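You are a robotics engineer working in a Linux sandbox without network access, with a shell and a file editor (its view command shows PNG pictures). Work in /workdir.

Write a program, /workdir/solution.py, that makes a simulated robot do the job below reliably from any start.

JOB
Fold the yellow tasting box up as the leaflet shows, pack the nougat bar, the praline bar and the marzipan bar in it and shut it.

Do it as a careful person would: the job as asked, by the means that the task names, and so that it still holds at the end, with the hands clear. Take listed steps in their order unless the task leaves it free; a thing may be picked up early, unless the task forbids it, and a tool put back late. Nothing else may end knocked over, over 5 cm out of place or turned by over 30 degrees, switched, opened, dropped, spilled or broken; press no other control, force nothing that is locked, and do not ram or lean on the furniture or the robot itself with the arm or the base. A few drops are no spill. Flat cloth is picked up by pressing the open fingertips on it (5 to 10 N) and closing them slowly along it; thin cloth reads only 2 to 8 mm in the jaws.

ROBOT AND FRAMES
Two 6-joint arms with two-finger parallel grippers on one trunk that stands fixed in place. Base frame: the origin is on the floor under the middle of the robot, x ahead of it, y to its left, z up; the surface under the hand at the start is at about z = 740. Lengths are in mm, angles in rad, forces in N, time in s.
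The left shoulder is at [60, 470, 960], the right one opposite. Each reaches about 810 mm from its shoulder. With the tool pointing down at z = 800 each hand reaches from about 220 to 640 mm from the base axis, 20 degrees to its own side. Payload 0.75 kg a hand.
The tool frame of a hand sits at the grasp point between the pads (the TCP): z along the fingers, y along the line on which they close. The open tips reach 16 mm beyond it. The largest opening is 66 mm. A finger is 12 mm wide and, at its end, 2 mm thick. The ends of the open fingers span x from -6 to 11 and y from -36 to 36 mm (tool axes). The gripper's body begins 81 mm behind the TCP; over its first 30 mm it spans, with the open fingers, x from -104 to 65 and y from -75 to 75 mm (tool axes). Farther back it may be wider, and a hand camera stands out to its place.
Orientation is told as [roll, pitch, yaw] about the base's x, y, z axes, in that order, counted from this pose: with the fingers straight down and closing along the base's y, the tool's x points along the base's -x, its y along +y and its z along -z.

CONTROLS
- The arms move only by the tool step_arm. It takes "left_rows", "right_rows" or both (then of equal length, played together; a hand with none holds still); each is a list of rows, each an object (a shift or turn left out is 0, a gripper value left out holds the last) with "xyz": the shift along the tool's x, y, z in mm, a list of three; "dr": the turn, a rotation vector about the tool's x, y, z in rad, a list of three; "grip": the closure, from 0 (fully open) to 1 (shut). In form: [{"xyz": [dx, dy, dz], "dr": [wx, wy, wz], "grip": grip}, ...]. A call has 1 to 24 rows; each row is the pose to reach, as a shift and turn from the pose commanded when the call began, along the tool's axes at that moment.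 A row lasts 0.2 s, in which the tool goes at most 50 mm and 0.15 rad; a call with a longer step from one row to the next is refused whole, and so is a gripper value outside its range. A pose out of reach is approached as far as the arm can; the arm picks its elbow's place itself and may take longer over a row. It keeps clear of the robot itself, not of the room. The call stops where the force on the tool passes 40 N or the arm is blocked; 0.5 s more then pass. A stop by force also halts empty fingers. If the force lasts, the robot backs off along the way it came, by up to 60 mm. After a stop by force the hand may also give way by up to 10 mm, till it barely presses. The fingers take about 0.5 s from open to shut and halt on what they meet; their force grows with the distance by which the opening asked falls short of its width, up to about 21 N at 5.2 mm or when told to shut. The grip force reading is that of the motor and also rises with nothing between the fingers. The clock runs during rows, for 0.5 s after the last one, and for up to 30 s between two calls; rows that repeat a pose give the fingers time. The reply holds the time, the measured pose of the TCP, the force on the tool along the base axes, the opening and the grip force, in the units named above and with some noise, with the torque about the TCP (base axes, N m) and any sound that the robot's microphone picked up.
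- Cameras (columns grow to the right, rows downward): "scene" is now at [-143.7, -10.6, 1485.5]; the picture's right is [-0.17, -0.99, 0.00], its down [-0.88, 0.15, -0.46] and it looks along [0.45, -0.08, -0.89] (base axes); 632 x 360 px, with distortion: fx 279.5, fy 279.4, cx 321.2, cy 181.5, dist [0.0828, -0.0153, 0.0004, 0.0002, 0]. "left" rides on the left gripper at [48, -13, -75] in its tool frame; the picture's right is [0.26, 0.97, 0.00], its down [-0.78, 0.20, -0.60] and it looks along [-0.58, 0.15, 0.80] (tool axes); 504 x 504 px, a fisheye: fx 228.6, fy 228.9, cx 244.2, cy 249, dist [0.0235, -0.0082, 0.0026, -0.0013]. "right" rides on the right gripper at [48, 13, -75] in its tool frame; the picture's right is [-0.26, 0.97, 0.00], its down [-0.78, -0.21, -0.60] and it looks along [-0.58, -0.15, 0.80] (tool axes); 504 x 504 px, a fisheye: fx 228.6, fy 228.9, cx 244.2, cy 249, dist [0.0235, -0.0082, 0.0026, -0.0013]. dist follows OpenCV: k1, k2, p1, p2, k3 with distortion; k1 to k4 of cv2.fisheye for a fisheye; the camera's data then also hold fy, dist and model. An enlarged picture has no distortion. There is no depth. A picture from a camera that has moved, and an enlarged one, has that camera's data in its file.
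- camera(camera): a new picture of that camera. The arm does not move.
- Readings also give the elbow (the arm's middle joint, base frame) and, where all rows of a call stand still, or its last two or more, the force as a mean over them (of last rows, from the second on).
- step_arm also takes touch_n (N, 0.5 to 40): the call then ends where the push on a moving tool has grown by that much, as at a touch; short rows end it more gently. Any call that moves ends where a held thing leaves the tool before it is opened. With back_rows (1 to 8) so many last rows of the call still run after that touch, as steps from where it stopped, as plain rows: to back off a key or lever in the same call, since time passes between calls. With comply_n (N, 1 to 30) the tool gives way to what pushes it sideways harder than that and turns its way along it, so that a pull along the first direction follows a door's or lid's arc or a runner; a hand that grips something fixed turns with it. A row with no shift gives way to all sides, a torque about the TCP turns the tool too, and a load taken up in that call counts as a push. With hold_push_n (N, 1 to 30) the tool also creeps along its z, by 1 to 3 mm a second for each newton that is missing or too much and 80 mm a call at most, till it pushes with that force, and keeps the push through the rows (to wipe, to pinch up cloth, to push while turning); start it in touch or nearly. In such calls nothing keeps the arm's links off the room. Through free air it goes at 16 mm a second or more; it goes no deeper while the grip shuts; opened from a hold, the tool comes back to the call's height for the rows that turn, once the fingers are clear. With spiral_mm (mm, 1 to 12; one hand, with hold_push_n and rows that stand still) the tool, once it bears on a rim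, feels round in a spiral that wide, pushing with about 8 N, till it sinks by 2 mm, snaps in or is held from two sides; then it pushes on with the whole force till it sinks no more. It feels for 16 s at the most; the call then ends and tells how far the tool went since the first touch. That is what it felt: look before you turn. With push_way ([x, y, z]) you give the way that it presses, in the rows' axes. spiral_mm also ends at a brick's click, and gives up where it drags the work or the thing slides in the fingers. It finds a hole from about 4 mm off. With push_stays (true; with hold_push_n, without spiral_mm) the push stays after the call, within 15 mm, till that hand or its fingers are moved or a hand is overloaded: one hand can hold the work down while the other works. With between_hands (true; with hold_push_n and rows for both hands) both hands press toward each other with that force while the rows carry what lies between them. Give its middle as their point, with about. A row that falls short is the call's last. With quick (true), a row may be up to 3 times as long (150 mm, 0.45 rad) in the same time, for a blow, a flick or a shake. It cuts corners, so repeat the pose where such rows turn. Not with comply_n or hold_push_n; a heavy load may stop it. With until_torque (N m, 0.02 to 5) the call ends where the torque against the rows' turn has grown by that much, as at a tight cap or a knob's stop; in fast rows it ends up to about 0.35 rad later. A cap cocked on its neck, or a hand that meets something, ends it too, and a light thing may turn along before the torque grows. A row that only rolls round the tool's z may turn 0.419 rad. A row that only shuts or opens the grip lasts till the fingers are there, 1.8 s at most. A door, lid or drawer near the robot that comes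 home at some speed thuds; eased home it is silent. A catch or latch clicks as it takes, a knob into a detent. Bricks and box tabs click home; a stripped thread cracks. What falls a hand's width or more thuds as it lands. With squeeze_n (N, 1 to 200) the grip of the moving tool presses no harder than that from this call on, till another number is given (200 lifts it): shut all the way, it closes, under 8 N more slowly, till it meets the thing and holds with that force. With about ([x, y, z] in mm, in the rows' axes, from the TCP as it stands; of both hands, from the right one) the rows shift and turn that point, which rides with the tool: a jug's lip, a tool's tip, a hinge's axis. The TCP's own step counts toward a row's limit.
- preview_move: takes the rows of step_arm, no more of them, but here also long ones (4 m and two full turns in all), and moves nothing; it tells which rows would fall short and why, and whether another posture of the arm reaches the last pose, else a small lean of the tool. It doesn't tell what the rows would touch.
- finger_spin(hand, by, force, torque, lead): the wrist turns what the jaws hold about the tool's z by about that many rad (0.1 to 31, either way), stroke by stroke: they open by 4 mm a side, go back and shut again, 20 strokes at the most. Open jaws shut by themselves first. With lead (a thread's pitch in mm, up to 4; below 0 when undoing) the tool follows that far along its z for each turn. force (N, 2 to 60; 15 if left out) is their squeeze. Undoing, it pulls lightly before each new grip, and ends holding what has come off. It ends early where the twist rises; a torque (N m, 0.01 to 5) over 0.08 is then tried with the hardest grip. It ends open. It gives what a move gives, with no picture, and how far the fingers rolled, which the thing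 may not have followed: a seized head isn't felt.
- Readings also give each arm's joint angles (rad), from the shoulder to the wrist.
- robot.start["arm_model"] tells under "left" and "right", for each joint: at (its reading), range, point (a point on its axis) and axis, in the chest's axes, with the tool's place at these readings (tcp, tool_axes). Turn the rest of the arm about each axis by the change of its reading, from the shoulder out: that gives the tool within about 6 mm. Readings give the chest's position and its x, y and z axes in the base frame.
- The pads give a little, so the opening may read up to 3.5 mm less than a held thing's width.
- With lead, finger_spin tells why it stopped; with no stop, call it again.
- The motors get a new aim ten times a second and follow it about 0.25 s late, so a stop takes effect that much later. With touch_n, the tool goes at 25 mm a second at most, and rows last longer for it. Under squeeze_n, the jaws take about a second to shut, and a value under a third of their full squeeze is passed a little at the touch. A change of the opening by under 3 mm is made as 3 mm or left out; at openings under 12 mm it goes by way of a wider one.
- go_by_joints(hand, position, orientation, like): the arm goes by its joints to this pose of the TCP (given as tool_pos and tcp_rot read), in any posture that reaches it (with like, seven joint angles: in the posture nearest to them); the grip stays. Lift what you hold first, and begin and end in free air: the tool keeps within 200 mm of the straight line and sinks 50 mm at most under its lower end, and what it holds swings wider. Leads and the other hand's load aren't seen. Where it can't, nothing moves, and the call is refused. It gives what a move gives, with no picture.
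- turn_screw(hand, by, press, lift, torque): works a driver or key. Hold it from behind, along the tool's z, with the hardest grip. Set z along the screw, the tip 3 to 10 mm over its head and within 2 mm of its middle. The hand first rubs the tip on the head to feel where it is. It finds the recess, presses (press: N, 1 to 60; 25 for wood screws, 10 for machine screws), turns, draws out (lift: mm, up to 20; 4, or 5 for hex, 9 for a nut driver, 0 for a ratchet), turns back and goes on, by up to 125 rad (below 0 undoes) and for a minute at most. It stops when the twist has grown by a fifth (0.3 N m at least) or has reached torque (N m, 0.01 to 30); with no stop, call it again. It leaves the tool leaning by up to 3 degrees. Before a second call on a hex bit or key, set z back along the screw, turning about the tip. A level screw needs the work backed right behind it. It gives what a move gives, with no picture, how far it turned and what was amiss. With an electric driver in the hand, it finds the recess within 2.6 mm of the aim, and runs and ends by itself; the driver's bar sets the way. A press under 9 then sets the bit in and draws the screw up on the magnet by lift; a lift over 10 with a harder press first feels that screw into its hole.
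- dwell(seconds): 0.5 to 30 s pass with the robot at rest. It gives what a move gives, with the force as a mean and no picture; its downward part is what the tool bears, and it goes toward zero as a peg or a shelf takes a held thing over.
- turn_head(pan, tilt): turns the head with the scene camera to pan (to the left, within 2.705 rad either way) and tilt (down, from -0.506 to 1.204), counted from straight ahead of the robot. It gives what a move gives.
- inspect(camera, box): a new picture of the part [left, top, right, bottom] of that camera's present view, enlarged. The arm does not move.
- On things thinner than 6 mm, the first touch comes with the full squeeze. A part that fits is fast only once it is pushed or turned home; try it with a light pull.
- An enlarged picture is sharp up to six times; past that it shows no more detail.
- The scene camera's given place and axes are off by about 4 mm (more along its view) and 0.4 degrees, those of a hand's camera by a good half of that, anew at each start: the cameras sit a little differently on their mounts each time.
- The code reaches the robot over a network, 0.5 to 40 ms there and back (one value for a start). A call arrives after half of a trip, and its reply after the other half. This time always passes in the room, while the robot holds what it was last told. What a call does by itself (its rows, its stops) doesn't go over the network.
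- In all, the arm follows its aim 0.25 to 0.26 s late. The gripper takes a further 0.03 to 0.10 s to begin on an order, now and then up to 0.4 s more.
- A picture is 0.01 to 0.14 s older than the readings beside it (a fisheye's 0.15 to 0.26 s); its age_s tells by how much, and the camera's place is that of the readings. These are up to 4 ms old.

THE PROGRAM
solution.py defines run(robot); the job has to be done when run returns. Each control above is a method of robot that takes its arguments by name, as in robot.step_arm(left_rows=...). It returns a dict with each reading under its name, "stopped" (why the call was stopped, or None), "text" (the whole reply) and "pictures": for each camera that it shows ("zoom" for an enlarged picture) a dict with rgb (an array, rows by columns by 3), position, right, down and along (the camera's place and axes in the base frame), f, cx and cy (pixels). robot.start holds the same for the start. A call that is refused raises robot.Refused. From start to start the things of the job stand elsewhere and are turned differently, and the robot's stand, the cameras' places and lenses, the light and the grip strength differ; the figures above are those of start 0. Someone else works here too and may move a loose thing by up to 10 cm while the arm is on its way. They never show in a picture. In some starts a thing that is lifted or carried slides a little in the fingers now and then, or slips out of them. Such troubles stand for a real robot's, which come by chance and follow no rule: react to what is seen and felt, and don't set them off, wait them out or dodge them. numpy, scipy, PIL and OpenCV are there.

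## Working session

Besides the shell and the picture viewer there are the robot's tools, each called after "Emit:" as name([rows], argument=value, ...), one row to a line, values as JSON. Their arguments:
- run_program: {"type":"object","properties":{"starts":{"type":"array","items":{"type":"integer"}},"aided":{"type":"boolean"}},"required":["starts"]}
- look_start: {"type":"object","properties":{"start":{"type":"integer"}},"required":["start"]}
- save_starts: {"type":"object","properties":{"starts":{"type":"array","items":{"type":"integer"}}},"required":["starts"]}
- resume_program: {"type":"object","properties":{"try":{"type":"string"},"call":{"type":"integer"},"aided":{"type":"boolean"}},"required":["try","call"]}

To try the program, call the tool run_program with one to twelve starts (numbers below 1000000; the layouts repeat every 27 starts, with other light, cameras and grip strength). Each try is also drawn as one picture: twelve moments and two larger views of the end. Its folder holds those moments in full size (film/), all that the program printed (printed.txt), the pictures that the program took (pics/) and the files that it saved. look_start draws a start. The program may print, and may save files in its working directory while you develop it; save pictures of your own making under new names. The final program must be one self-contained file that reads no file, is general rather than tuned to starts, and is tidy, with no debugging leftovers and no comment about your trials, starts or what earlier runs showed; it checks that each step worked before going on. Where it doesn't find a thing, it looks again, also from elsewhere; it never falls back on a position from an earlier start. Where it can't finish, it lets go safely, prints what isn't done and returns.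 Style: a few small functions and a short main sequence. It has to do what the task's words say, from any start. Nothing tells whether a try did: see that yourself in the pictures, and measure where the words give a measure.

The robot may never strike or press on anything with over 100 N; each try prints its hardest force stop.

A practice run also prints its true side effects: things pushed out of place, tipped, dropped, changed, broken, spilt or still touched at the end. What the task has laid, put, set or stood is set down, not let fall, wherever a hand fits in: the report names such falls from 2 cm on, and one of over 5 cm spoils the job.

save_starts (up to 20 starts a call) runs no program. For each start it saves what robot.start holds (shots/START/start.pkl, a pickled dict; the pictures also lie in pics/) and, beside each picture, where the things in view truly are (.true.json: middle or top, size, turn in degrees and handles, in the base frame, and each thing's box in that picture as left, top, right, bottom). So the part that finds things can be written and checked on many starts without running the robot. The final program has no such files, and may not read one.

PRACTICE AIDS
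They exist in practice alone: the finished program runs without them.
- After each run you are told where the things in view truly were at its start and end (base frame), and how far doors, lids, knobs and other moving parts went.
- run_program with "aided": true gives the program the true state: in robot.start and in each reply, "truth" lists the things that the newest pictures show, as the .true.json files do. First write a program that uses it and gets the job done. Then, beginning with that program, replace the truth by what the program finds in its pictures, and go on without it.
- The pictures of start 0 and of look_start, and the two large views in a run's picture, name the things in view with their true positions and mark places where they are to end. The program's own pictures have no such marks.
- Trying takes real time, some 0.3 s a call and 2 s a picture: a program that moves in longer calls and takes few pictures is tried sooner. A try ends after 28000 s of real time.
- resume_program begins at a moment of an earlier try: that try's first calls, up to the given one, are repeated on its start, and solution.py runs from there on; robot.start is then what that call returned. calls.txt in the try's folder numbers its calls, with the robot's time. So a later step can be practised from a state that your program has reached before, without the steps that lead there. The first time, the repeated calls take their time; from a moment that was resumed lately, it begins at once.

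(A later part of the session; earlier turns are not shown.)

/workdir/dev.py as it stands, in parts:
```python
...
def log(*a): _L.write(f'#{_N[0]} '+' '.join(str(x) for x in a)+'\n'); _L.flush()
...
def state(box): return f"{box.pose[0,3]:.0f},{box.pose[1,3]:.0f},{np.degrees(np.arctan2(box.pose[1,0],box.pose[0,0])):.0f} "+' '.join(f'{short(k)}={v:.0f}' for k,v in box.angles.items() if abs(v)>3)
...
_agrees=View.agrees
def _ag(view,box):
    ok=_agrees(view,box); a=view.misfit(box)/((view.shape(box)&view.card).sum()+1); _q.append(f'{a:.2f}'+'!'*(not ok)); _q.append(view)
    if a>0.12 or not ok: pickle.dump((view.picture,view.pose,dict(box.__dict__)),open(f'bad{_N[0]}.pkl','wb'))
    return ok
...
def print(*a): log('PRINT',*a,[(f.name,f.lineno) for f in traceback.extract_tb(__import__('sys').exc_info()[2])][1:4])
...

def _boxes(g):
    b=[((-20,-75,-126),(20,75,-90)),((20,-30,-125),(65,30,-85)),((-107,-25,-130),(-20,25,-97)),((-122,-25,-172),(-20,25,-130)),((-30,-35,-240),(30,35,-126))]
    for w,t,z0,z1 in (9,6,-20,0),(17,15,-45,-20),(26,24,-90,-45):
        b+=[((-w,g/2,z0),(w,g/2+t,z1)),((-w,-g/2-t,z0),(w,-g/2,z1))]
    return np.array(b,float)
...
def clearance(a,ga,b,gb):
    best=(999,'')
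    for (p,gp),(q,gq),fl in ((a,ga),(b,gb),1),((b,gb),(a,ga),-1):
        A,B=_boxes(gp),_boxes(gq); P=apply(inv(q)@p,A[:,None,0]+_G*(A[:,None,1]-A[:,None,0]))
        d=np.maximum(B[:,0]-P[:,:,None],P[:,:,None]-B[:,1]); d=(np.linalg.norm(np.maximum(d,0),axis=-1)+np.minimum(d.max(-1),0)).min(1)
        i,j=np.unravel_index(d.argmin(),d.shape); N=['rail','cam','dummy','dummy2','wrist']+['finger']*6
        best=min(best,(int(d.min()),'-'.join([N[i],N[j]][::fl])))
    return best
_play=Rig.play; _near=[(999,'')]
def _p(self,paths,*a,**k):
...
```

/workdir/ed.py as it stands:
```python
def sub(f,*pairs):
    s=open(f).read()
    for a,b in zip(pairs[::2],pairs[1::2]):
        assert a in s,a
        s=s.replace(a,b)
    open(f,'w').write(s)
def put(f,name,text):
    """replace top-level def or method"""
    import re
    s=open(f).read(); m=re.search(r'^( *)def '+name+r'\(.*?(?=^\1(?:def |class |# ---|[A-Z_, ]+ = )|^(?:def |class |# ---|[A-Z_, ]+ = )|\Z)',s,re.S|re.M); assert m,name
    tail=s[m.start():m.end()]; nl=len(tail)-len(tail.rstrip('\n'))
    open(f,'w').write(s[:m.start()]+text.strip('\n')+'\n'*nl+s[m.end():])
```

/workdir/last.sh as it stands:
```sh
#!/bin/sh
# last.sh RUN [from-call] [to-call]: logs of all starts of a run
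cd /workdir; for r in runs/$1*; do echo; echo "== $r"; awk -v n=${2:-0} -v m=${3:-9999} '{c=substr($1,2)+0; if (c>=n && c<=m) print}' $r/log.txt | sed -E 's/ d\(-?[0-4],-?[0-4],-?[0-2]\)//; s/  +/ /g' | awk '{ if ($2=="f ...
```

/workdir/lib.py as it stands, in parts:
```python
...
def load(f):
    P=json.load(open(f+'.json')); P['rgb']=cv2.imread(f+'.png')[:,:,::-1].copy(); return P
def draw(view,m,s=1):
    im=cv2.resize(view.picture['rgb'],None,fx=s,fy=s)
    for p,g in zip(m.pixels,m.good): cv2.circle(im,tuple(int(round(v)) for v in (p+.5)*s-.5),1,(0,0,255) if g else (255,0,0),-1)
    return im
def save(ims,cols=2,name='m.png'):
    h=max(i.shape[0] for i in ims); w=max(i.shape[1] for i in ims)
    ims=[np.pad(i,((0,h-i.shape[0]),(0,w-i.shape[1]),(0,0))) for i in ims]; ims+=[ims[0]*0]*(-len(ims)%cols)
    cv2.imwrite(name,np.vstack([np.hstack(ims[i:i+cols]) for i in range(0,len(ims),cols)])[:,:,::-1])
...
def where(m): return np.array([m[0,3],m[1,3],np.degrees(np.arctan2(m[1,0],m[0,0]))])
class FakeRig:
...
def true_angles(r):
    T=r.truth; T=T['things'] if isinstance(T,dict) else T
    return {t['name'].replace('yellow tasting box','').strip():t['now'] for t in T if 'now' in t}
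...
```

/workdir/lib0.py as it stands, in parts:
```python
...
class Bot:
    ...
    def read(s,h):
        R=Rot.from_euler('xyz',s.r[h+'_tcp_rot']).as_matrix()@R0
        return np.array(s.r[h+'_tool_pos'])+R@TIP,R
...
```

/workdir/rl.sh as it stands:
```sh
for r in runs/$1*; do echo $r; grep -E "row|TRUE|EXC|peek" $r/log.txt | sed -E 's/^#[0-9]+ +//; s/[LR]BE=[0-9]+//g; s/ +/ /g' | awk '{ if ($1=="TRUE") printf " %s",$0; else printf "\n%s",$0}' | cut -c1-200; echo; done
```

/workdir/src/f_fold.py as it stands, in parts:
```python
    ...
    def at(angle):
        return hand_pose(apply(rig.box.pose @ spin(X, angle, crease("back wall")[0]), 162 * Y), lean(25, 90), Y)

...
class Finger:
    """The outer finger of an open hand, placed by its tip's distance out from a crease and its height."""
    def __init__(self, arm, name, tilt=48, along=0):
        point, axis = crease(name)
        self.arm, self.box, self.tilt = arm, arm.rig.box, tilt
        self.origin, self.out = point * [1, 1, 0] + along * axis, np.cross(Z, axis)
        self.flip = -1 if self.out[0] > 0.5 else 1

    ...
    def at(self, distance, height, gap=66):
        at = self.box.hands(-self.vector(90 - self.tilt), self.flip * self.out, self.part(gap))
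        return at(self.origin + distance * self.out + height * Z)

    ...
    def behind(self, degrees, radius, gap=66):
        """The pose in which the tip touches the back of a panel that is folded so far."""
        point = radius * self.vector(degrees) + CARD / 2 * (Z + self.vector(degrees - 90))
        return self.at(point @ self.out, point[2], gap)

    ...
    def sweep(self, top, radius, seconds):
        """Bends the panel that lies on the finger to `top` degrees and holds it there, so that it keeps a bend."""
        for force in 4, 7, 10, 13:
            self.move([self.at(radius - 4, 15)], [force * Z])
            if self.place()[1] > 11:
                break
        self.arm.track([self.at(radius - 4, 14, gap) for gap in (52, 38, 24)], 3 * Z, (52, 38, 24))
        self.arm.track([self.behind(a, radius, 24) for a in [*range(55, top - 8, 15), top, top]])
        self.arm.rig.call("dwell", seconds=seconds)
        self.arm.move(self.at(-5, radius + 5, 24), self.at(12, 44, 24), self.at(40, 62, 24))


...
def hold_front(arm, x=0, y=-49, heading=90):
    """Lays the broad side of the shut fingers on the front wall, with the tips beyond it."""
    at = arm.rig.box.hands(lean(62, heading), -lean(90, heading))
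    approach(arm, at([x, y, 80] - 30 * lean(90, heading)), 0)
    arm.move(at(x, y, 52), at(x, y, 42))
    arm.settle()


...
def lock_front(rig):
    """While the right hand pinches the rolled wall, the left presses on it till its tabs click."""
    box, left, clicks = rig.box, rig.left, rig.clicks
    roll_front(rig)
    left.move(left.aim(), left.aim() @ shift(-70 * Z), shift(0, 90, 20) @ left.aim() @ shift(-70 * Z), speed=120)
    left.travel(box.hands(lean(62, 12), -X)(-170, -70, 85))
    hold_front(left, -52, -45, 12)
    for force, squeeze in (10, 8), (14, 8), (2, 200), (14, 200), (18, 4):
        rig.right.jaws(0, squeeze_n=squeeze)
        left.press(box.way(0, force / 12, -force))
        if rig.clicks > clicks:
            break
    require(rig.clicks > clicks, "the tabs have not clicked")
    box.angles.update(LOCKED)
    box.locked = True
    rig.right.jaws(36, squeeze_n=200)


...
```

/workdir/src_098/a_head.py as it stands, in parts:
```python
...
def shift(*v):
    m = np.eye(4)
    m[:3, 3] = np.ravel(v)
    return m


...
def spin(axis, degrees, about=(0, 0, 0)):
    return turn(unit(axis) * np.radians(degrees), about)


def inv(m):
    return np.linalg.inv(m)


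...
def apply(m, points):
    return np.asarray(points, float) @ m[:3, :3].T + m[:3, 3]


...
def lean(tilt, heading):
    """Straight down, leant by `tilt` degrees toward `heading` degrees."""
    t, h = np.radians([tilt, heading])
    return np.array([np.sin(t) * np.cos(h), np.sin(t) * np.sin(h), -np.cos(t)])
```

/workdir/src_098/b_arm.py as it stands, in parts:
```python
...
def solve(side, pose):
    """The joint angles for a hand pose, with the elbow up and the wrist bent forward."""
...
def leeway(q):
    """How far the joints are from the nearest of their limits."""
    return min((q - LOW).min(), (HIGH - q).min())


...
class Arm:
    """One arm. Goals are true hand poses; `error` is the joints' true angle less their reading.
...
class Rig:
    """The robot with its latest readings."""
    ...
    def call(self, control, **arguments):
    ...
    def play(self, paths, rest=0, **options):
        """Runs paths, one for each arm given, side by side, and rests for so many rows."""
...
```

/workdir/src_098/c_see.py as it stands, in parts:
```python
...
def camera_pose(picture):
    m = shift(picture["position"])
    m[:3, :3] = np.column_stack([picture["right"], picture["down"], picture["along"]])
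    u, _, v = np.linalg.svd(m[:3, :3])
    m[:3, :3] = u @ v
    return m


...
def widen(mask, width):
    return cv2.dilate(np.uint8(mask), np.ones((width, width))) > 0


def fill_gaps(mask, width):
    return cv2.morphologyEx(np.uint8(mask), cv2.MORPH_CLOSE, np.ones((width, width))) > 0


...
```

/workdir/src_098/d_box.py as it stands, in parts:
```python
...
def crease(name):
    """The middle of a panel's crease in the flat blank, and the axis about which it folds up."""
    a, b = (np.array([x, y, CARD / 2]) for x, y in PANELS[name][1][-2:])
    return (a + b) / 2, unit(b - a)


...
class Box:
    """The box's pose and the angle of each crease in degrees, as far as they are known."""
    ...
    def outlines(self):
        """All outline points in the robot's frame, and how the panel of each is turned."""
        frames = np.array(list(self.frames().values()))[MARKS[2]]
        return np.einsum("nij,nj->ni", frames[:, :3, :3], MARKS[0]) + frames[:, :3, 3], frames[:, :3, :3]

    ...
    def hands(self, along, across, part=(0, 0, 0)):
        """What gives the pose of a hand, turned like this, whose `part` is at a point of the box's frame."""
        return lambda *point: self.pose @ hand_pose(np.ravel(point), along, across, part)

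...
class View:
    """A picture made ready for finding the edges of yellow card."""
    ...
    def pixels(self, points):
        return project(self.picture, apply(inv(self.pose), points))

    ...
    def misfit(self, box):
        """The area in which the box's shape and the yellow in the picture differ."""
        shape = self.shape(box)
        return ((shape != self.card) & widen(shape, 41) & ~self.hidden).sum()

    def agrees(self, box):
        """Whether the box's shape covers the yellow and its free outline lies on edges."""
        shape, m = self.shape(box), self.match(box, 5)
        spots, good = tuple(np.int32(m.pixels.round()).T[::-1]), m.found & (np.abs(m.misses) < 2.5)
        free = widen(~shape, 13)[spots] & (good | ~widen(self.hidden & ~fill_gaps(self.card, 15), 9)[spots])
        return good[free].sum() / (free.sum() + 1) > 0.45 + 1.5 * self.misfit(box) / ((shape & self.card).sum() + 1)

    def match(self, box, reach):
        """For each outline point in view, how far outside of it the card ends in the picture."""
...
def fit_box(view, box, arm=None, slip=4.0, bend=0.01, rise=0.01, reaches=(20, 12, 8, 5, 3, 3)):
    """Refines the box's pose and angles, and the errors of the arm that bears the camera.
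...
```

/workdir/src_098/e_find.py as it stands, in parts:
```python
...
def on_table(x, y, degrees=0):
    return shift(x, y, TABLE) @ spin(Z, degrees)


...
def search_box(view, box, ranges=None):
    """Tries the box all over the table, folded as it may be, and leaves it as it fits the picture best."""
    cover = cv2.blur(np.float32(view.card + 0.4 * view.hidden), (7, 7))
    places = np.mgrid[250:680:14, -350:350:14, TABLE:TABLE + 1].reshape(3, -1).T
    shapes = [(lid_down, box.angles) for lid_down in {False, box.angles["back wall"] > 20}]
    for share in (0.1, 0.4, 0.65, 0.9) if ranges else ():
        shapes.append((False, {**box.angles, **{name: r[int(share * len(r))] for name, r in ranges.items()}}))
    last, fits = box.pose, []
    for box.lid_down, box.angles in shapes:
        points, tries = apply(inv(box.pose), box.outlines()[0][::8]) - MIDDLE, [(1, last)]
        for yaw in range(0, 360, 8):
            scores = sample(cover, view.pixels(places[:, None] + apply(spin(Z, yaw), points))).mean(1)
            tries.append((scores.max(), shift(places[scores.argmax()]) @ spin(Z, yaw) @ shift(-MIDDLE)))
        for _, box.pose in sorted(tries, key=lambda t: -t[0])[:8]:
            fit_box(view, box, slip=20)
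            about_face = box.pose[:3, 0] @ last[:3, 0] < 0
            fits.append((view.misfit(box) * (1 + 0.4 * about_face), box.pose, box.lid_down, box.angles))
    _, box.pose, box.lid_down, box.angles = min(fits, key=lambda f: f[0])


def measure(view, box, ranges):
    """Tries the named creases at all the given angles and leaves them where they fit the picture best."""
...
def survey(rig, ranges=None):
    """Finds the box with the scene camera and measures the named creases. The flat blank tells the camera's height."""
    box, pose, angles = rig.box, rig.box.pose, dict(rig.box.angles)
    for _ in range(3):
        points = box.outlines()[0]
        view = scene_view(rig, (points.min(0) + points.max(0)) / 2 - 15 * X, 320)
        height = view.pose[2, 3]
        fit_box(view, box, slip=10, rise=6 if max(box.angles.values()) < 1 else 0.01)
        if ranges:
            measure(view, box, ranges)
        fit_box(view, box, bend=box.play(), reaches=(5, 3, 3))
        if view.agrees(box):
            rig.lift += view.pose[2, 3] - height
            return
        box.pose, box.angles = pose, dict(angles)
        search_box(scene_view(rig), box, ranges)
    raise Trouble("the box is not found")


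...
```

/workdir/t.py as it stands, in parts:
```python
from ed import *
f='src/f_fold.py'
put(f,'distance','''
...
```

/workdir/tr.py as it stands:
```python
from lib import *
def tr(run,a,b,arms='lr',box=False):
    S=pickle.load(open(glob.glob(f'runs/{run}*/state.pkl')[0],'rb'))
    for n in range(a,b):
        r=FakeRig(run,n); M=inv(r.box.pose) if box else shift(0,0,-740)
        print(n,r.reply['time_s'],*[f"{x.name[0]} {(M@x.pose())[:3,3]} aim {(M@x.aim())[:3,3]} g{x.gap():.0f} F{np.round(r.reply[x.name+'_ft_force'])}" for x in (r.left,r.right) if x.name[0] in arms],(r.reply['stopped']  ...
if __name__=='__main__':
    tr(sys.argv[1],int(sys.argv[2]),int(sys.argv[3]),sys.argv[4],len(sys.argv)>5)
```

```bash
cd /workdir && sh rl.sh 104; grep -E "PRINT|TXT|survey" runs/104*/log.txt | cut -c1-160
```

```text
runs/104_start12

peek 437,7,-90 d(-15,-3,-0) FW=89/0 LS=83 LFE=89 RFE=89
peek NEAR 7 cam-finger 229
peek NEAR 9 rail-dummy 247
row 0 [44,-80,56] [-8.2, -9.7, 3.7]
row 1 [46,-62,60] [-7.9, -9.6, 2.2] TRUE 441,9,-86 IW=63 LS=83 WT=3 RFE=86 FW=71 LFE=86 RS=83
row 2 [46,-51,56] [-10.4, -7.9, 3.7] TRUE 441,9,-86 RFE=88 IW=71 WT=5 LS=83 FW=81 LFE=88 RS=83 
row 3 [46,-46,47] [-6.8, -5.2, 8.0] TRUE 441,9,-86 RFE=88 WT=9 IW=92 LS=83 FW=84 RS=83 LFE=88 
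row 4 [46,-42,36] [-5.7, -6.3, 8.0] TRUE 441,9,-86 RFE=89 WT=11 IW=117 FW=87 LS=83 RS=83 LFE=89 
row 5 [45,-41,33] [-1.0, -5.4, 9.2] TRUE 441,9,-86 RFE=89 WT=11 IW=123 FW=89 LS=84 RS=84 LFE=89 
row 6 [44,-44,28] [2.0, -6.5, 10.9] TRUE 441,9,-86 RFE=90 WT=14 IW=129 FW=91 LS=84 RS=84 LFE=90 
row 7 [42,-46,25] [7.0, 0.3, 13.6] TRUE 440,9,-87 RFE=90 WT=21 IW=128 FW=91 LS=85 RS=85 LFE=90 
row p [42,-60,23] 11.5 TRUE 438,10,-88 RFE=90 WT=42 IW=125 FW=91 LS=86 RS=86 LFE=90 
row p [47,-61,9] 8.3 TRUE 439,10,-87 RFE=90 IW=122 FW=91 WT=58 LS=86 RS=86 LFE=90 
row press [-52,-44,44] (array([ 0.8, 0. , -10. ]),) TRUE 440,13,-87 tilt 1 RFE=90 LFE=90 IW=118 FW=90 WT=62 LS=87 RS=87 
row press [-53,-44,43] (array([ 1.2, 0. , -14. ]),) TRUE 439,14,-87 RFE=90 LFE=90 IW=113 FW=90 LS=87 WT=67 RS=87 
row press [-52,-41,48] (array([ 0.2, 0. , -2. ]),) TRUE 439,14,-87 RFE=90 LFE=90 IW=113 FW=90 WT=67 LS=87 RS=87 
row press [-54,-43,43] (array([ 1.2, 0. , -14. ]),) TRUE 439,14,-87 RFE=90 LFE=90 IW=112 FW=90 LS=87 WT=68 RS=87 
row press [-56,-42,41] (array([ 1.5, 0.1, -18. ]),) TRUE 439,15,-87 RFE=90 LFE=90 LS=88 IW=96 FW=90 WT=84 RS=88 

#236  survey 0.03 437,8,-90 d(-10,-4,0) LFE=85 RFE=85
#256  survey 0.04 440,9,-86 d(-10,-5,-1)
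#304 TXT heard: click, click
#310  survey 0.02 442,19,-84 d(-7,-5,-0)
```

```bash
cd /workdir && for r in runs/09[0-8]* runs/10[34]*; do awk -v r=$r '/look l/{l=substr($1,2)} /heard: click/{printf "%s %d:%s; ", substr(r,6), substr($1,2)-l, NF-3}' $r/log.txt; done; echo; python3 tr.py 104_start12 286 308 lr b | cut -c1-200
```

```text
090_start0 5:2; 090_start1 4:2; 090_start2 6:2; 090_start3 3:2; 090_start5 4:2; 090_start6 6:2; 091_start0 5:2; 091_start10 11:2; 091_start4 6:2; 091_start8 6:2; 091_start9 5:2; 093_start7 8:2; 098_start11 4:2; 098_start12 7:2; 098_start13 4:2; 098_start4 10:2; 098_start7 5:2; 098_start8 3:2; 103_start12 13:2; 104_start12 17:2; 
286 473.9 l [-82.9 -51.2  79.9] aim [-81.3 -51.2  80. ] g0 F[-5.  6.  5.] r [ 45.8 -59.7   8.9] aim [ 45. -57.   9.] g8 F[-6. -6. 10.] 
287 473.9 l [-80.1 -51.1  82.7] aim [-78.5 -51.1  82.8] g0 F[-5.  6.  5.] r [ 47.6 -59.4   8.9] aim [ 46.8 -56.7   9. ] g8 F[-6. -6. 10.] 
288 475.4 l [-53.2 -44.2  44.9] aim [-52. -45.  42.] g0 F[-7.  8. 10.] r [ 47.7 -59.3   8.8] aim [ 46.8 -56.7   9. ] g8 F[-5. -7. 10.] 
289 476.2 l [-51.1 -43.   44.7] aim [-52. -45.  42.] g0 F[-6.  8. 11.] r [ 47.7 -59.2   8.8] aim [ 46.8 -56.7   9. ] g8 F[-6. -7. 10.] 
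290 476.9 l [-50.3 -43.1  45. ] aim [-52. -45.  42.] g0 F[-4.  8. 13.] r [ 47.8 -59.2   8.8] aim [ 46.8 -56.7   9. ] g8 F[-6. -7. 10.] 
291 477.7 l [-50.2 -43.1  45. ] aim [-52. -45.  42.] g0 F[-2.  4. 12.] r [ 47.8 -59.2   8.8] aim [ 46.8 -56.7   9. ] g8 F[-6. -6.  9.] 
292 478.8 l [-50.2 -43.1  44.9] aim [-52. -45.  42.] g0 F[-2.  4.  9.] r [ 47.8 -59.3   8.7] aim [ 46.8 -56.7   9. ] g9 F[-5. -6. 10.] 
293 480.0 l [-52.1 -44.1  44.1] aim [-52. -45.  42.] g0 F[  2. -10.  15.] r [ 46.2 -59.5   8.7] aim [ 46.8 -56.7   9. ] g9 F[-6. -4.  9.] 
294 480.0 l [-52.1 -44.1  44.1] aim [-52. -45.  42.] g0 F[  2. -10.  15.] r [ 46.2 -59.5   8.7] aim [ 46.8 -56.7   9. ] g9 F[-6. -4.  9.] 
295 481.2 l [-52.4 -44.1  43.9] aim [-52. -45.  42.] g0 F[ 2. -9. 17.] r [ 45.8 -59.7   8.5] aim [ 46.8 -56.7   9. ] g9 F[-3. -0.  6.] 
296 482.1 l [-52.6 -43.9  43.4] aim [-52. -45.  42.] g0 F[  8. -16.  18.] r [ 45.6 -59.9   8. ] aim [ 46.8 -56.7   9. ] g9 F[-2.  1.  6.] 
297 482.1 l [-52.6 -43.9  43.4] aim [-52. -45.  42.] g0 F[  8. -16.  18.] r [ 45.6 -59.9   8. ] aim [ 46.8 -56.7   9. ] g9 F[-2.  1.  6.] 
298 483.4 l [-53.9 -42.8  42.9] aim [-52. -45.  42.] g0 F[  8. -12.  18.] r [ 45.5 -59.9   7.9] aim [ 46.8 -56.7   9. ] g8 F[-7. -7.  8.] 
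299 484.5 l [-51.9 -40.9  48. ] aim [-52. -45.  42.] g0 F[-0. -0. -2.] r [ 45.6 -60.    7.9] aim [ 46.8 -56.7   9. ] g8 F[-7. -6. 10.] 
300 484.5 l [-51.9 -40.9  48. ] aim [-52. -45.  42.] g0 F[-0. -0. -2.] r [ 45.6 -60.    7.9] aim [ 46.8 -56.7   9. ] g8 F[-7. -6. 10.] 
301 485.7 l [-51.9 -40.9  48. ] aim [-52. -45.  42.] g0 F[ 2.  0. -2.] r [ 45.6 -60.    7.9] aim [ 46.8 -56.7   9. ] g8 F[-7. -8. 10.] 
302 486.9 l [-54.1 -42.9  42.9] aim [-52. -45.  42.] g0 F[  3. -11.  21.] r [ 45.  -60.2   7.9] aim [ 46.8 -56.7   9. ] g8 F[-4.  0.  6.] 
303 486.9 l [-54.1 -42.9  42.9] aim [-52. -45.  42.] g0 F[  3. -11.  21.] r [ 45.  -60.2   7.9] aim [ 46.8 -56.7   9. ] g8 F[-4.  0.  6.] 
304 488.1 l [-55.8 -42.4  41.3] aim [-52. -45.  42.] g0 F[ 3. -8. 21.] r [ 45.2 -60.2   6.3] aim [ 46.8 -56.7   9. ] g9 F[2. 4. 6.] 
305 489.0 l [-56.3 -41.9  40.6] aim [-52. -45.  42.] g0 F[  3. -11.  26.] r [ 45.1 -60.    6.3] aim [ 46.8 -56.7   9. ] g9 F[2. 4. 4.] 
306 489.0 l [-56.3 -41.9  40.6] aim [-52. -45.  42.] g0 F[  3. -11.  26.] r [ 45.1 -60.    6.3] aim [ 46.8 -56.7   9. ] g9 F[2. 4. 4.] 
307 490.4 l [-58.7 -41.5  38.1] aim [-52. -45.  42.] g0 F[ 4. -8. 24.] r [ 46.3 -60.9   5.4] aim [ 46.8 -56.7   9. ] g36 F[-7. -7.  4.] 
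```

```bash
cd /workdir && python3 - <<'EOF'
from ed import *
sub('src/f_fold.py','in (10, 8), (14, 8), (2, 200), (14, 200), (18, 4):','in (14, 8), (17, 4), (2, 200), (18, 200), (21, 3):','hold_front(left, -52, -45, 12)','hold_front(left, -52, -47, 12)')
EOF
ls runs/098_start13/bad*; W=300 ./last.sh 098_start13 320 400
```

```text
runs/098_start13/bad376.pkl
runs/098_start13/bad378.pkl
runs/098_start13/bad380.pkl

== runs/098_start13
 | survey 0.03 389,-46,0 d(-3,-8,0)
#324 raise_back | look r [0,3,1] 0.01 389,-46,0 d(-3,-7,-0) | look l [0,-1,2] 0.02 389,-47,0 d(-3,-5,-0) IW=95 | survey 0.04 390,-47,0 d(-3,-8,-0) WT=84
#344 MARK after 5 fold_back t 573.4 real 752
#344 bend_on_lid left lid flap 95 (0, 162) 90 | look r [-2,0,-2] 0.01 390,-47,0 d(-3,-8,-1) BW=39 (13,4)/(12,5) | look l [-1,0,0] 0.01 393,-37,1 tilt35 d(-7,-19,-1) flap=24 BW=35 (16,1)/(14,1) (17,14)/(18,15) | peek 393,-38,1 tilt35 d(-7,-18,-1) flap=98/26 | survey 0.03 393,-38,1 tilt35 d(-4,-17,-0)
#370 slide | look r [0,-1,-1] 0.02 393,-38,1 tilt35 d(-5,-16,-1) | survey 0.08! 0.08! 0.08! 393,-50,1 d(-3,-15,-1)
#381 EXC [('experiment', 1705), ('steps', 1658), ('fold_lid', 1499), ('set_out', 1419), ('survey', 1638), ('survey', 729)] Trouble('the box is not found')
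```

```bash
cd /workdir && cat > t27.py <<'EOF'
from lib import *
def score(v,box):
    shape, m = v.shape(box), v.match(box, 5)
    spots, good = tuple(np.int32(m.pixels.round()).T[::-1]), m.found & (np.abs(m.misses) < 2.5)
    free = widen(~shape, 13)[spots] & (good | ~widen(v.hidden & ~fill_gaps(v.card, 15), 9)[spots])
    return round(good[free].sum() / (free.sum() + 1),2), round(v.misfit(box) / ((shape & v.card).sum() + 1),3)
def get(f):
    P,pose,d=pickle.load(open(f,'rb')); b=Box(np.eye(4)); b.__dict__.update(copy.deepcopy(d)); return View(P,pose),b
def dr(v,b):
    m=v.match(b,3); m.good=m.found&(abs(m.misses)<1.5); return draw(v,m)
if __name__=='__main__':
  ims=[]
  for f in 'runs/098_start13/bad376.pkl','runs/098_start13/bad380.pkl':
    for R in None,(12,8,5,3,3),(20,12,8,5,3,3):
        v,b=get(f)
        if R: fit_box(v,b,bend=b.play(),reaches=R)
        print(R,where(b.pose),b.lid_down,{k:round(b.angles[k]) for k in('back wall','lid','lid flap')},score(v,b)); ims.append(dr(v,b)[:,150:480])
  print(true_angles(FakeRig('098_start13',380)))
  save(ims,3)
EOF
python3 t27.py
```

```text
None [390.1 -65.4  -0. ] False {'back wall': 31, 'lid': -1, 'lid flap': 55} (np.float64(0.53), np.float64(0.084))
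(12, 8, 5, 3, 3) [389.1 -57.5   0.6] False {'back wall': 35, 'lid': -1, 'lid flap': 58} (np.float64(0.81), np.float64(0.043))
(20, 12, 8, 5, 3, 3) [389.1 -57.5   0.6] False {'back wall': 35, 'lid': -1, 'lid flap': 58} (np.float64(0.81), np.float64(0.043))
None [390.3 -65.4  -0.1] False {'back wall': 31, 'lid': -1, 'lid flap': 56} (np.float64(0.54), np.float64(0.083))
(12, 8, 5, 3, 3) [389.3 -57.6   0.5] False {'back wall': 35, 'lid': -1, 'lid flap': 58} (np.float64(0.81), np.float64(0.037))
(20, 12, 8, 5, 3, 3) [389.3 -57.6   0.5] False {'back wall': 35, 'lid': -1, 'lid flap': 58} (np.float64(0.81), np.float64(0.037))
{'lid flap': 55.7, 'left lid wing': 1.3, 'wall top': 84.4, 'left front ear': 89.4, 'lid': 0.1, 'front wall': 89.2, 'inner wall': 94.4, 'right lid wing': 0.2, 'left side': 88.7}
```

View /workdir/m.png

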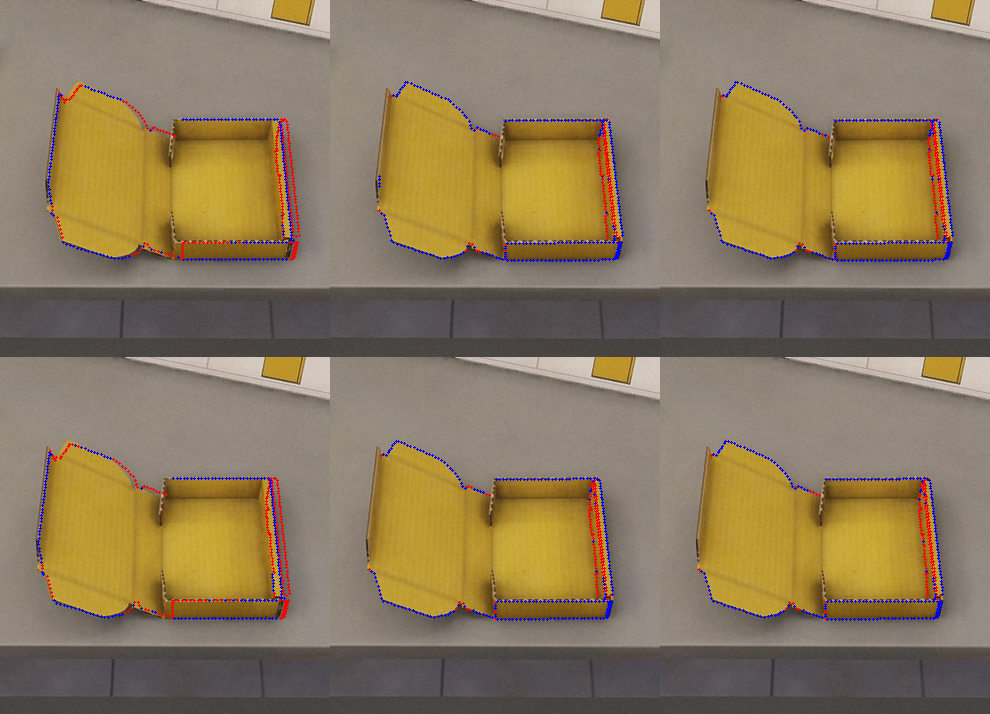

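```bash
cd /workdir && cat > t28.py <<'EOF'
from t27 import *
from multiprocessing import Pool
def cases(d):
    act=None
    for l in open(d+'/log.txt'):
        w=l.split()
        if len(w)>1 and not l.split(' ',1)[1].startswith(' ') and w[1] not in('TXT','PRINT','MARK'): act=w[1:]; ok=True
        if len(w)>1 and w[1]=='PRINT': ok=False
        if act and len(w)>1 and w[1]=='survey':
            tries=sum(bool(re.fullmatch(r'\d+\.\d\d!?',x)) for x in w[2:5]); n=int(w[0][1:])-2*(tries-1)-(w[1+tries].endswith('!'))
            yield n,act,ok,tries; act=None
def name_of(a):
    return dict(fold_side=lambda:a[1]+' side',fold_ear=lambda:f"{a[1]} {'front' if a[2]=='-1' else 'back'} ear",raise_front=lambda:'front wall',raise_back=lambda:'back wall',
      bend_on_lid=lambda:'lid flap' if 'flap' in a else a[1]+' lid wing').get(a[0],lambda:None)()
def job(d):
    out=[]
    for n,a,ok,tries in cases(d):
        run=d[5:]+'/'; run=run[:-1]
        try: r=FR(d,n-1); P=pic(d,n)
        except Exception as e: continue
        name=name_of(a); ranges={name:range(0,116,3)} if name else {"back wall": range(40, 91, 5), "lid": range(15, 101, 5)} if a[0]=='shut_lid' else None
        T=true_angles(FR(d,n)); res=[]
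        for var in 0,1:
            b=copy.deepcopy(r.box); v=View(P,shift(r.lift*Z)@camera_pose(P))
            if var and ok and a[0]=='fold_side': b.angles[name]=82
            if var and ok and a[0]=='bend_on_lid': b.angles[name]=56 if 'flap' in name else 90
            fit_box(v,b,slip=10,rise=6 if max(b.angles.values())<1 else 0.01)
            if ranges: measure(v,b,ranges)
            fit_box(v,b,bend=b.play(),reaches=((5,3,3),(12,8,5,3,3))[var])
            g,m=score(v,b); errs={k:round(b.angles[k]-t) for k,t in T.items() if k in b.angles}; k=max(errs,key=lambda k:abs(errs[k])) if errs else None
            res.append((round(g-.45-1.5*m,2),errs.get(name,0),k,errs.get(k,0)))
        out.append((d[5:],n,a[0],name,tries,res))
    return out
_st={}
def FR(d,n):
    if d not in _st: _st[d]=pickle.load(open(d+'/state.pkl','rb'))
    st,arms,reply=_st[d][n]; s=SimpleNamespace(**st); s.reply=reply; s.box=Box.__new__(Box); s.box.__dict__.update(copy.deepcopy(st['box'])); s.lift=st.get('lift',0)
    for nm,x in zip(('left','right'),arms):
        a=Arm.__new__(Arm); a.__dict__.update(copy.deepcopy(x)); a.rig=s; setattr(s,nm,a)
    return s
_pc={}
def pic(d,n):
    if d not in _pc: _pc[d]={int(cv2.imread(f).sum()):f[:-4] for f in glob.glob(d+'/pics/*.png')}
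    return load(_pc[d][FR(d,n).picsum])
if __name__=='__main__':
    R=sum(Pool(8).map(job,[d for p in sys.argv[1:] for d in glob.glob(f'runs/{p}*')]),[])
    for var in 0,1:
        s=np.array([r[-1][var][0] for r in R]); e=np.array([r[-1][var][1] for r in R if r[3]]); w=np.array([r[-1][var][3] for r in R])
        print(var,len(R),'margin',np.percentile(s,[1,5,50]).round(2).tolist(),(s<0).sum(),'err',np.percentile(abs(e),[50,90,99]),'worst',np.percentile(abs(w),[50,90,99]))
    for r in R:
        if r[-1][1][0]<0.1 or abs(r[-1][1][1])>6: print(*r[:5],[[str(x) for x in y] for y in r[5]])
EOF
nproc; OMP_NUM_THREADS=1 python3 t28.py 091 093 098 2>&1 | tr -d "'" | tail -40
```

```text
2
0 339 margin [-0.9, -0.66, 0.46] 36 err [ 2.   9.4 54. ] worst [ 3.  17.  44.1]
1 339 margin [-0.88, -0.67, 0.46] 35 err [ 2.   6.7 49.7] worst [ 4.  17.  35.3]
091_start9 326 bend_on_lid lid flap 2 [[-1.04, 7, lid flap, 7], [-0.78, 7, lid flap, 7]]
091_start4 34 slide None 2 [[-0.58, 0, inner wall, 0], [-0.59, 0, inner wall, 0]]
091_start4 49 slide None 2 [[-0.56, 0, right front ear, 0], [-0.56, 0, right front ear, 0]]
091_start4 358 bend_on_lid lid flap 2 [[-1.0, 8, lid flap, 8], [-0.71, 8, lid flap, 8]]
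091_start10 50 slide None 2 [[-0.65, 0, right front ear, 0], [-0.65, 0, right front ear, 0]]
091_start10 362 bend_on_lid lid flap 1 [[0.3, 31, lid flap, 31], [0.3, 31, lid flap, 31]]
091_start10 408 bend_on_lid left lid wing 1 [[0.44, 23, left lid wing, 23], [0.43, 20, left lid wing, 20]]
091_start0 34 slide None 2 [[-0.58, 0, left front ear, 0], [-0.58, 0, left front ear, 0]]
091_start0 358 bend_on_lid lid flap 2 [[-0.79, -24, lid flap, -24], [-0.81, -27, lid flap, -27]]
091_start8 407 bend_on_lid lid flap 2 [[-0.81, 3, wall top, 6], [-1.08, 6, lid flap, 6]]
093_start7 66 slide None 2 [[-0.46, 0, inner wall, 0], [-0.48, 0, inner wall, 0]]
093_start7 81 slide None 2 [[-0.58, 0, right front ear, 0], [-0.6, 0, right front ear, 0]]
093_start7 452 bend_on_lid lid flap 2 [[-0.61, 20, lid flap, 20], [-0.69, 6, lid flap, 6]]
093_start7 498 bend_on_lid left lid wing 2 [[-0.62, -31, left lid wing, -31], [-0.63, -31, left lid wing, -31]]
093_start7 532 bend_on_lid right lid wing 2 [[-0.88, 0, wall top, 8], [-0.88, 0, wall top, 8]]
093_start7 671 shut_lid None 2 [[-0.66, 0, lid, 49], [-0.66, 0, lid, 49]]
093_start8 100 slide None 2 [[-0.57, 0, right front ear, 0], [-0.57, 0, right front ear, 0]]
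093_start8 338 raise_front front wall 2 [[-0.74, 63, front wall, 63], [-0.75, 63, front wall, 63]]
093_start8 373 raise_front front wall 2 [[-0.76, 64, front wall, 64], [-0.77, 64, front wall, 64]]
093_start12 49 slide None 2 [[-0.51, 0, inner wall, 0], [-0.51, 0, inner wall, 0]]
093_start12 64 slide None 2 [[-0.52, 0, left front ear, 0], [-0.54, 0, left front ear, 0]]
093_start13 62 slide None 2 [[-0.5, 0, left front ear, 0], [-0.51, 0, left front ear, 0]]
093_start4 36 slide None 2 [[-0.59, 0, right front ear, 0], [-0.59, 0, right front ear, 0]]
093_start4 51 slide None 2 [[-0.53, 0, right front ear, 0], [-0.53, 0, right front ear, 0]]
098_start12 388 bend_on_lid lid flap 2 [[-0.6, 26, lid flap, 26], [-0.6, 26, lid flap, 26]]
098_start12 436 bend_on_lid left lid wing 2 [[-0.72, -29, left lid wing, -29], [-0.72, -29, left lid wing, -29]]
098_start12 488 bend_on_lid right lid wing 2 [[-0.8, -10, right lid wing, -10], [-0.87, 11, right lid wing, 11]]
098_start12 521 bend_on_lid right lid wing 2 [[-0.74, 17, right lid wing, 17], [-0.88, 6, left lid wing, 9]]
098_start12 626 put_in None 2 [[-1.59, 0, right lid wing, 18], [-1.6, 0, right lid wing, 18]]
098_start12 677 put_in None 2 [[-0.91, 0, right lid wing, 17], [-0.91, 0, right lid wing, 17]]
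098_start12 706 put_in None 2 [[-0.82, 0, wall top, 11], [-0.83, 0, wall top, 11]]
098_start11 442 bend_on_lid lid flap 2 [[-0.63, 28, lid flap, 28], [-0.61, 28, lid flap, 28]]
098_start11 488 bend_on_lid left lid wing 2 [[-0.67, -30, left lid wing, -30], [-0.67, -30, left lid wing, -30]]
098_start11 522 bend_on_lid right lid wing 2 [[-0.85, 0, left lid wing, -2], [-0.85, 0, left lid wing, -2]]
098_start8 382 bend_on_lid lid flap 2 [[-0.6, 25, lid flap, 25], [-0.6, 26, lid flap, 26]]
098_start8 427 bend_on_lid left lid wing 2 [[-0.7, -41, left lid wing, -41], [-0.7, -38, left lid wing, -38]]
098_start8 460 bend_on_lid right lid wing 2 [[-0.69, -46, right lid wing, -46], [-0.74, -30, right lid wing, -30]]
```

```bash
cd /workdir && python3 - <<'EOF'
from ed import *
sub('src/e_find.py','''    for _ in range(3):
        points = box.outlines()[0]''','''    for demand in 0.45, 0.45, 0.15:
        points = box.outlines()[0]''','reaches=(5, 3, 3))\n        if view.agrees(box):','reaches=(12, 8, 5, 3, 3))\n        if view.agrees(box, demand):',
'''    last, fits = box.pose, []
''','''    last, expected, fits = box.pose, box.angles, []
''','''            about_face = box.pose[:3, 0] @ last[:3, 0] < 0
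            fits.append((view.misfit(box) * (1 + 0.4 * about_face),''','''            doubt = 1 + 0.4 * (box.pose[:3, 0] @ last[:3, 0] < 0) + 0.3 * (box.angles is not expected)
            fits.append((view.misfit(box) * doubt,''')
sub('src/d_box.py','def agrees(self, box):','def agrees(self, box, demand=0.45):','and its free outline lies on edges','and enough of its free outline lies on edges','> 0.45 + 1.5','> demand + 1.5')
sub('dev.py','def _ag(view,box):\n    ok=_agrees(view,box)','def _ag(view,box,*a):\n    ok=_agrees(view,box,*a)')
sub('src/f_fold.py','''        self.arm, self.box, self.tilt = arm, arm.rig.box, tilt''','''        self.arm, self.box, self.name, self.tilt = arm, arm.rig.box, name, tilt''',
'''        self.arm.rig.call("dwell", seconds=seconds)
''','''        self.arm.rig.call("dwell", seconds=seconds)
        self.box.angles[self.name] = 0.58 * top
''')
EOF
cat > t29.py <<'EOF'
from t28 import *
for d in [d for p in sys.argv[1:] for d in sorted(glob.glob(f'runs/{p}*'))]:
    act=None
    for l in open(d+'/log.txt'):
        w=l.split()
        if len(w)>1 and not l.split(' ',1)[1].startswith(' ') and w[1] not in('TXT','PRINT','MARK'): act=w[1:]
        if act and act[0]=='put_in' and w[1]=='look':
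            n=int(w[0][1:]); r=FR(d,n); r0=FR(d,n-1); T=r.truth; T=T['things'] if isinstance(T,dict) else T
            t=[t for t in T if act[1] in t['name']]; B=[t for t in T if t['name']=='yellow tasting box']
            if not t or not B: print(d[5:],n,'no truth',w[3]); continue
            true=apply(inv(on_table(*B[0]['centre'][:2],B[0]['yaw'])),t[0]['centre'])+[0,0,1]
            print(d[5:],n,w[2],*[(apply(inv(x.box.pose)@getattr(x,w[2]).pose(),0*Z)-true).round() for x in(r0,r)],w[4],'tilt',t[0]['tilt'],'yaw',round((t[0]['yaw']-B[0]['yaw']+45)%90-45))
EOF
python3 t29.py 090 091 093 098
```

```text
Traceback (most recent call last):
  File "/workdir/t29.py", line 12, in <module>
    print(d[5:],n,w[2],*[(apply(inv(x.box.pose)@getattr(x,w[2]).pose(),0*Z)-true).round() for x in(r0,r)],w[4],'tilt',t[0]['tilt'],'yaw',round((t[0]['yaw']-B[0]['yaw']+45)%90-45))
                                                ~~~~~~~^^^^^^^^
AttributeError: 'types.SimpleNamespace' object has no attribute 'r'
```

```bash
cd /workdir && sed -i "s/getattr(x,w\[2\])/(x.left if w[2]=='l' else x.right)/" t29.py && python3 t29.py 090 091 093 098
```

```text
090_start1 511 r [ 2. -7. -2.] [ 1. -1. -2.] 0.0 tilt 1 yaw 2
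090_start1 536 r [ 0. -3. -1.] [ 0.  0. -2.] 0.01 tilt 1 yaw 1
090_start1 559 l [2. 2. 2.] [-3.  1.  3.] 0.02 tilt 2 yaw -1
090_start2 555 r [ 2. -0. -2.] [ 1.  1. -2.] 0.01 tilt 0 yaw 0
090_start2 583 r [ 2. -1. -3.] [ 0.  0. -5.] 0.02 tilt 0 yaw 1
090_start2 607 l [-5.  2. -3.] [-0.  3. -2.] 0.03 tilt 1 yaw 0
090_start3 489 r [ 0. -1. -1.] [ 0.  2. -2.] 0.03 tilt 0 yaw 0
090_start3 513 r [0. 1. 1.] [0. 1. 1.] 0.23 tilt 1 yaw 0
090_start3 555 r [ 20. -72.  25.] [ 19. -71.  28.] 0.04 tilt 0 yaw -1
090_start3 583 r [10. -1.  2.] [ 1. -1. -3.] 0.13 tilt 0 yaw 4
090_start3 606 l [-3. -4. -4.] [-0. -1. -4.] 0.03 tilt 0 yaw -1
090_start5 500 r [ 1. -1. -1.] [ 1.  1. -1.] 0.01 tilt 1 yaw 0
090_start5 526 r [ 1. -0. -2.] [ 1.  1. -2.] 0.01 tilt 0 yaw 0
090_start5 550 l [-2.  3.  0.] [-3.  2.  5.] 0.02 tilt 0 yaw 0
090_start6 569 r [ 0. -4. -6.] [ 1. -2. -6.] 0.01 tilt 1 yaw 0
090_start6 596 r [ 1. -1. -4.] [ 0. -0. -3.] 0.02 tilt 0 yaw 0
090_start6 621 l [-5.  0.  1.] [-1.  3.  3.] 0.02 tilt 1 yaw 1
091_start10 459 r [-2.  2.  1.] [-0. -1.  0.] 0.01 tilt 1 yaw 0
091_start10 482 r [1. 2. 2.] [1. 2. 2.] 0.01 tilt 0 yaw -1
091_start10 505 l [ 1. -3. -4.] [-1. -2. -0.] 0.04 tilt 1 yaw 0
093_start7 561 r [ 2. -4. -3.] [ 1. -2. -1.] 0.01 tilt 3 yaw -2
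093_start7 586 r [ 4. -4. -6.] [ 1. -4. -3.] 0.05 tilt 2 yaw -1
093_start7 611 l [-1. -1. -3.] [-1.  0.  1.] 0.02 tilt 1 yaw 0
098_start11 537 r [2. 2. 1.] [2. 3. 3.] 0.00 tilt 0 yaw -2
098_start11 566 r [ 3. -2.  2.] [ 1. -1.  3.] 0.01 tilt 0 yaw 0
098_start11 590 l [-1.  5. -3.] [-1.  4.  1.] 0.03 tilt 0 yaw 1
098_start12 565 r [ 0. -3. -3.] [ 1. -0. -1.] 0.02 tilt 0 yaw 0
098_start12 592 r [ 3. -2. -7.] [ 2. -0. -6.] 0.03 tilt 1 yaw 0
098_start12 615 l [-1. -1. -2.] [-4.  1.  9.] 0.01 tilt 1 yaw -1
098_start12 665 l [-36.  -4.   4.] [-36.  -4.   4.] 0.30! tilt 0 yaw 0
098_start12 694 l [-34.  -7.   4.] [-34.  -7.   4.] 0.33! tilt 1 yaw 0
098_start12 732 l [-2.  2.  5.] [-1.  0. -0.] 0.02 tilt 0 yaw 0
098_start4 447 r [-1. -4. -2.] [ 2. -1.  2.] 0.01 tilt 1 yaw 0
098_start4 474 r [1. 1. 1.] [1. 2. 1.] 0.01 tilt 1 yaw 0
098_start4 496 l [ 2. -0. -3.] [-1. -0. -2.] 0.03 tilt 1 yaw 0
098_start7 463 r [ 3. -3. -3.] [ 2.  1. -1.] 0.01 tilt 0 yaw -1
098_start7 490 r [  2. -20.  28.] [ -3. -17.  29.] 0.03 tilt 0 yaw 3
098_start7 515 r [3. 2. 2.] [1. 1. 2.] 0.01 tilt 0 yaw 0
098_start7 537 l [-1.  1. -1.] [-1.  2.  3.] 0.01 tilt 0 yaw 0
098_start8 475 r [ 3. -6. -5.] [ 2. -0. -3.] 0.02 tilt 1 yaw 1
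098_start8 498 r [ 3. -0.  5.] [2. 3. 7.] 0.03 tilt 1 yaw 0
098_start8 521 l [-3. -1. -2.] [-1.  2.  4.] 0.01 tilt 1 yaw -1
```

```bash
cd /workdir && W=420 ./last.sh 098_start12 436 525; cat > t30.py <<'EOF'
from lib import *
for side,spot,heading in (-1,(20,160),22),(-1,(20,160),30),(-1,(20,150),30),(1,(30,156),180),(1,(30,156),170):
  print(side,spot,heading)
  for x,y,a in (370,0,-90),(385,0,-90),(400,0,-90),(385,-20,-90),(385,20,-90),(385,0,-98),(385,0,-82):
    box=Box(on_table(x,y,a)); at=box.hands(lean(33, heading), lean(90, heading) * (1 if heading > 135 else -1))
    q=np.array([solve(side,at(apply(spin(X,t,crease("back wall")[0]),[*spot,2]))) for t in (70,40,13,0)])
    print('  ',x,y,a,round(leeway(q),2),round(q[:,2].min(),2),end=';')
  print()
EOF
python3 t30.py
```

```text
== runs/098_start12
 | survey 0.36! 0.07 383,-4,-90 d(-7,-5,-1) LLW=95
#438 bend_on_lid right right lid wing 155 (20, 160) 22 | look l [-2,-1,-4] 0.02 383,-4,-90 d(-7,-4,-1) flap=63/105 WT=79/88 IW=100/91 (16,2)/(12,5)
#446 PRINT bend_on_lid: the left hand cannot reach there [('bend_on_lid', 1186), ('move', 253), ('_p', 1702)] | peek NEAR 14 finger-finger 449 | survey 0.07 382,1,-90 d(-6,-5,-0)
#455 bend_on_lid right right lid wing 155 (20, 160) 22 | look l [0,0,0] 0.02 382,1,-90 d(-7,-4,-1) flap=63/105 LLW=95/103 WT=79/88 IW=100/91 (18,2)/(12,5) | look r [-3,-3,-4] 0.02 394,10,-91 tilt35 d(-21,-5,-1) RLW=19 flap=63/97 LLW=95/103 IW=100/91 WT=79/88 (17,-2)/(14,1) (18,5)/(18,15) (15,10)/(18,15) (11,15)/(18,15) | peek 393,12,-91 tilt35 d(-20,-7,-1) RLW=39/20 flap=63/97 LLW=95/103 IW=100/91 WT=79/88 | peek NEA
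#490 bend_on_lid right right lid wing 155 (20, 160) 22 | look l [0,-1,1] 0.02 383,12,-91 d(-7,-5,-0) flap=63/97 LLW=95/103 WT=79/88 IW=100/91 (14,1)/(12,5) | look r [1,0,0] 0.01 395,12,-91 tilt35 d(-20,-4,-1) flap=63/95 LLW=95/104 IW=100/91 WT=79/88 (14,-2)/(14,1) (16,14)/(18,15) | peek 395,12,-91 tilt35 d(-20,-4,-1) RLW=148/38 flap=63/95 LLW=95/104 IW=100/91 WT=79/88 | peek NEAR 11 finger-finger 513 | survey 0.35! 0
#523 MARK after 6 fold_lid t 856.7 real 1098
#523 slide | look r [2,4,3] 0.01 386,12,-91 d(-8,-7,-0) WT=79/88 IW=100/91 LLW=95/106
-1 (20, 160) 22
   370 0 -90 0.05 0.84;   385 0 -90 -0.01 0.71;   400 0 -90 -0.1 0.54;   385 -20 -90 -0.12 0.5;   385 20 -90 0.06 0.86;   385 0 -98 -0.24 0.25;   385 0 -82 0.1 0.93;
-1 (20, 160) 30
   370 0 -90 0.08 0.91;   385 0 -90 0.03 0.8;   400 0 -90 -0.04 0.65;   385 -20 -90 -0.06 0.62;   385 20 -90 0.09 0.93;   385 0 -98 -0.1 0.54;   385 0 -82 0.11 0.98;
-1 (20, 150) 30
   370 0 -90 0.11 0.97;   385 0 -90 0.07 0.87;   400 0 -90 0.01 0.75;   385 -20 -90 -0.01 0.72;   385 20 -90 0.12 1.0;   385 0 -98 -0.03 0.67;   385 0 -82 0.14 1.03;
1 (30, 156) 180
   370 0 -90 0.07 0.88;   385 0 -90 0.0 0.75;   400 0 -90 -0.08 0.56;   385 -20 -90 0.06 0.87;   385 20 -90 -0.07 0.59;   385 0 -98 0.14 1.04;   385 0 -82 -0.25 0.23;
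1 (30, 156) 170
   370 0 -90 0.14 1.02;   385 0 -90 0.09 0.92;   400 0 -90 0.03 0.79;   385 -20 -90 0.13 1.02;   385 20 -90 0.03 0.8;   385 0 -98 0.2 1.15;   385 0 -82 -0.07 0.59;
```

```bash
cd /workdir ; cat > t30.py <<'EOF'
from lib import *
src=open('dev.py').read(); exec(src[src.index('def _boxes'):src.index('_play=Rig.play')])
for side,spot,heading in (-1,(20,160),22),(-1,(20,156),28),(1,(30,156),180),(1,(30,156),165),(1,(30,156),152):
  o=[]
  for x,y,a in (370,0,-90),(385,0,-90),(355,0,-90):
    box=Box(on_table(x,y,a)); at=box.hands(lean(33, heading), lean(90, heading) * (1 if heading > 135 else -1))
    H=[at(apply(spin(X,t,crease("back wall")[0]),[*spot,2])) for t in (70,40,13,0)]
    q=np.array([solve(side,h) for h in H])
    f=Finger(SimpleNamespace(rig=SimpleNamespace(box=box)),('right' if side<0 else 'left')+' lid wing')
    S=[(f.at(84,55),66),(f.at(12,5),66),(f.at(18,15),66)]+[(f.behind(a,22,24),24) for a in (55,100,130,155)]+[(f.at(-5,27,24),24),(f.at(12,44,24),24)]
    o.append((round(leeway(q),2),round(leeway(np.array([solve(-side,p) for p,g in S])),2)))
  print(side,spot,heading,np.array(o).tolist(),min(clearance(H[-1],0,p,g) for p,g in S))
EOF
python3 t30.py
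```

```text
-1 (20, 160) 22 [[0.05, 0.16], [-0.01, 0.11], [0.1, 0.2]] (11, 'finger-finger')
-1 (20, 156) 28 [[0.09, 0.16], [0.04, 0.11], [0.14, 0.2]] (11, 'finger-finger')
1 (30, 156) 180 [[0.07, 0.16], [0.0, 0.11], [0.12, 0.2]] (65, 'finger-finger')
1 (30, 156) 165 [[0.16, 0.16], [0.12, 0.11], [0.21, 0.2]] (61, 'finger-finger')
1 (30, 156) 152 [[0.21, 0.16], [0.17, 0.11], [0.25, 0.2]] (57, 'finger-finger')
```

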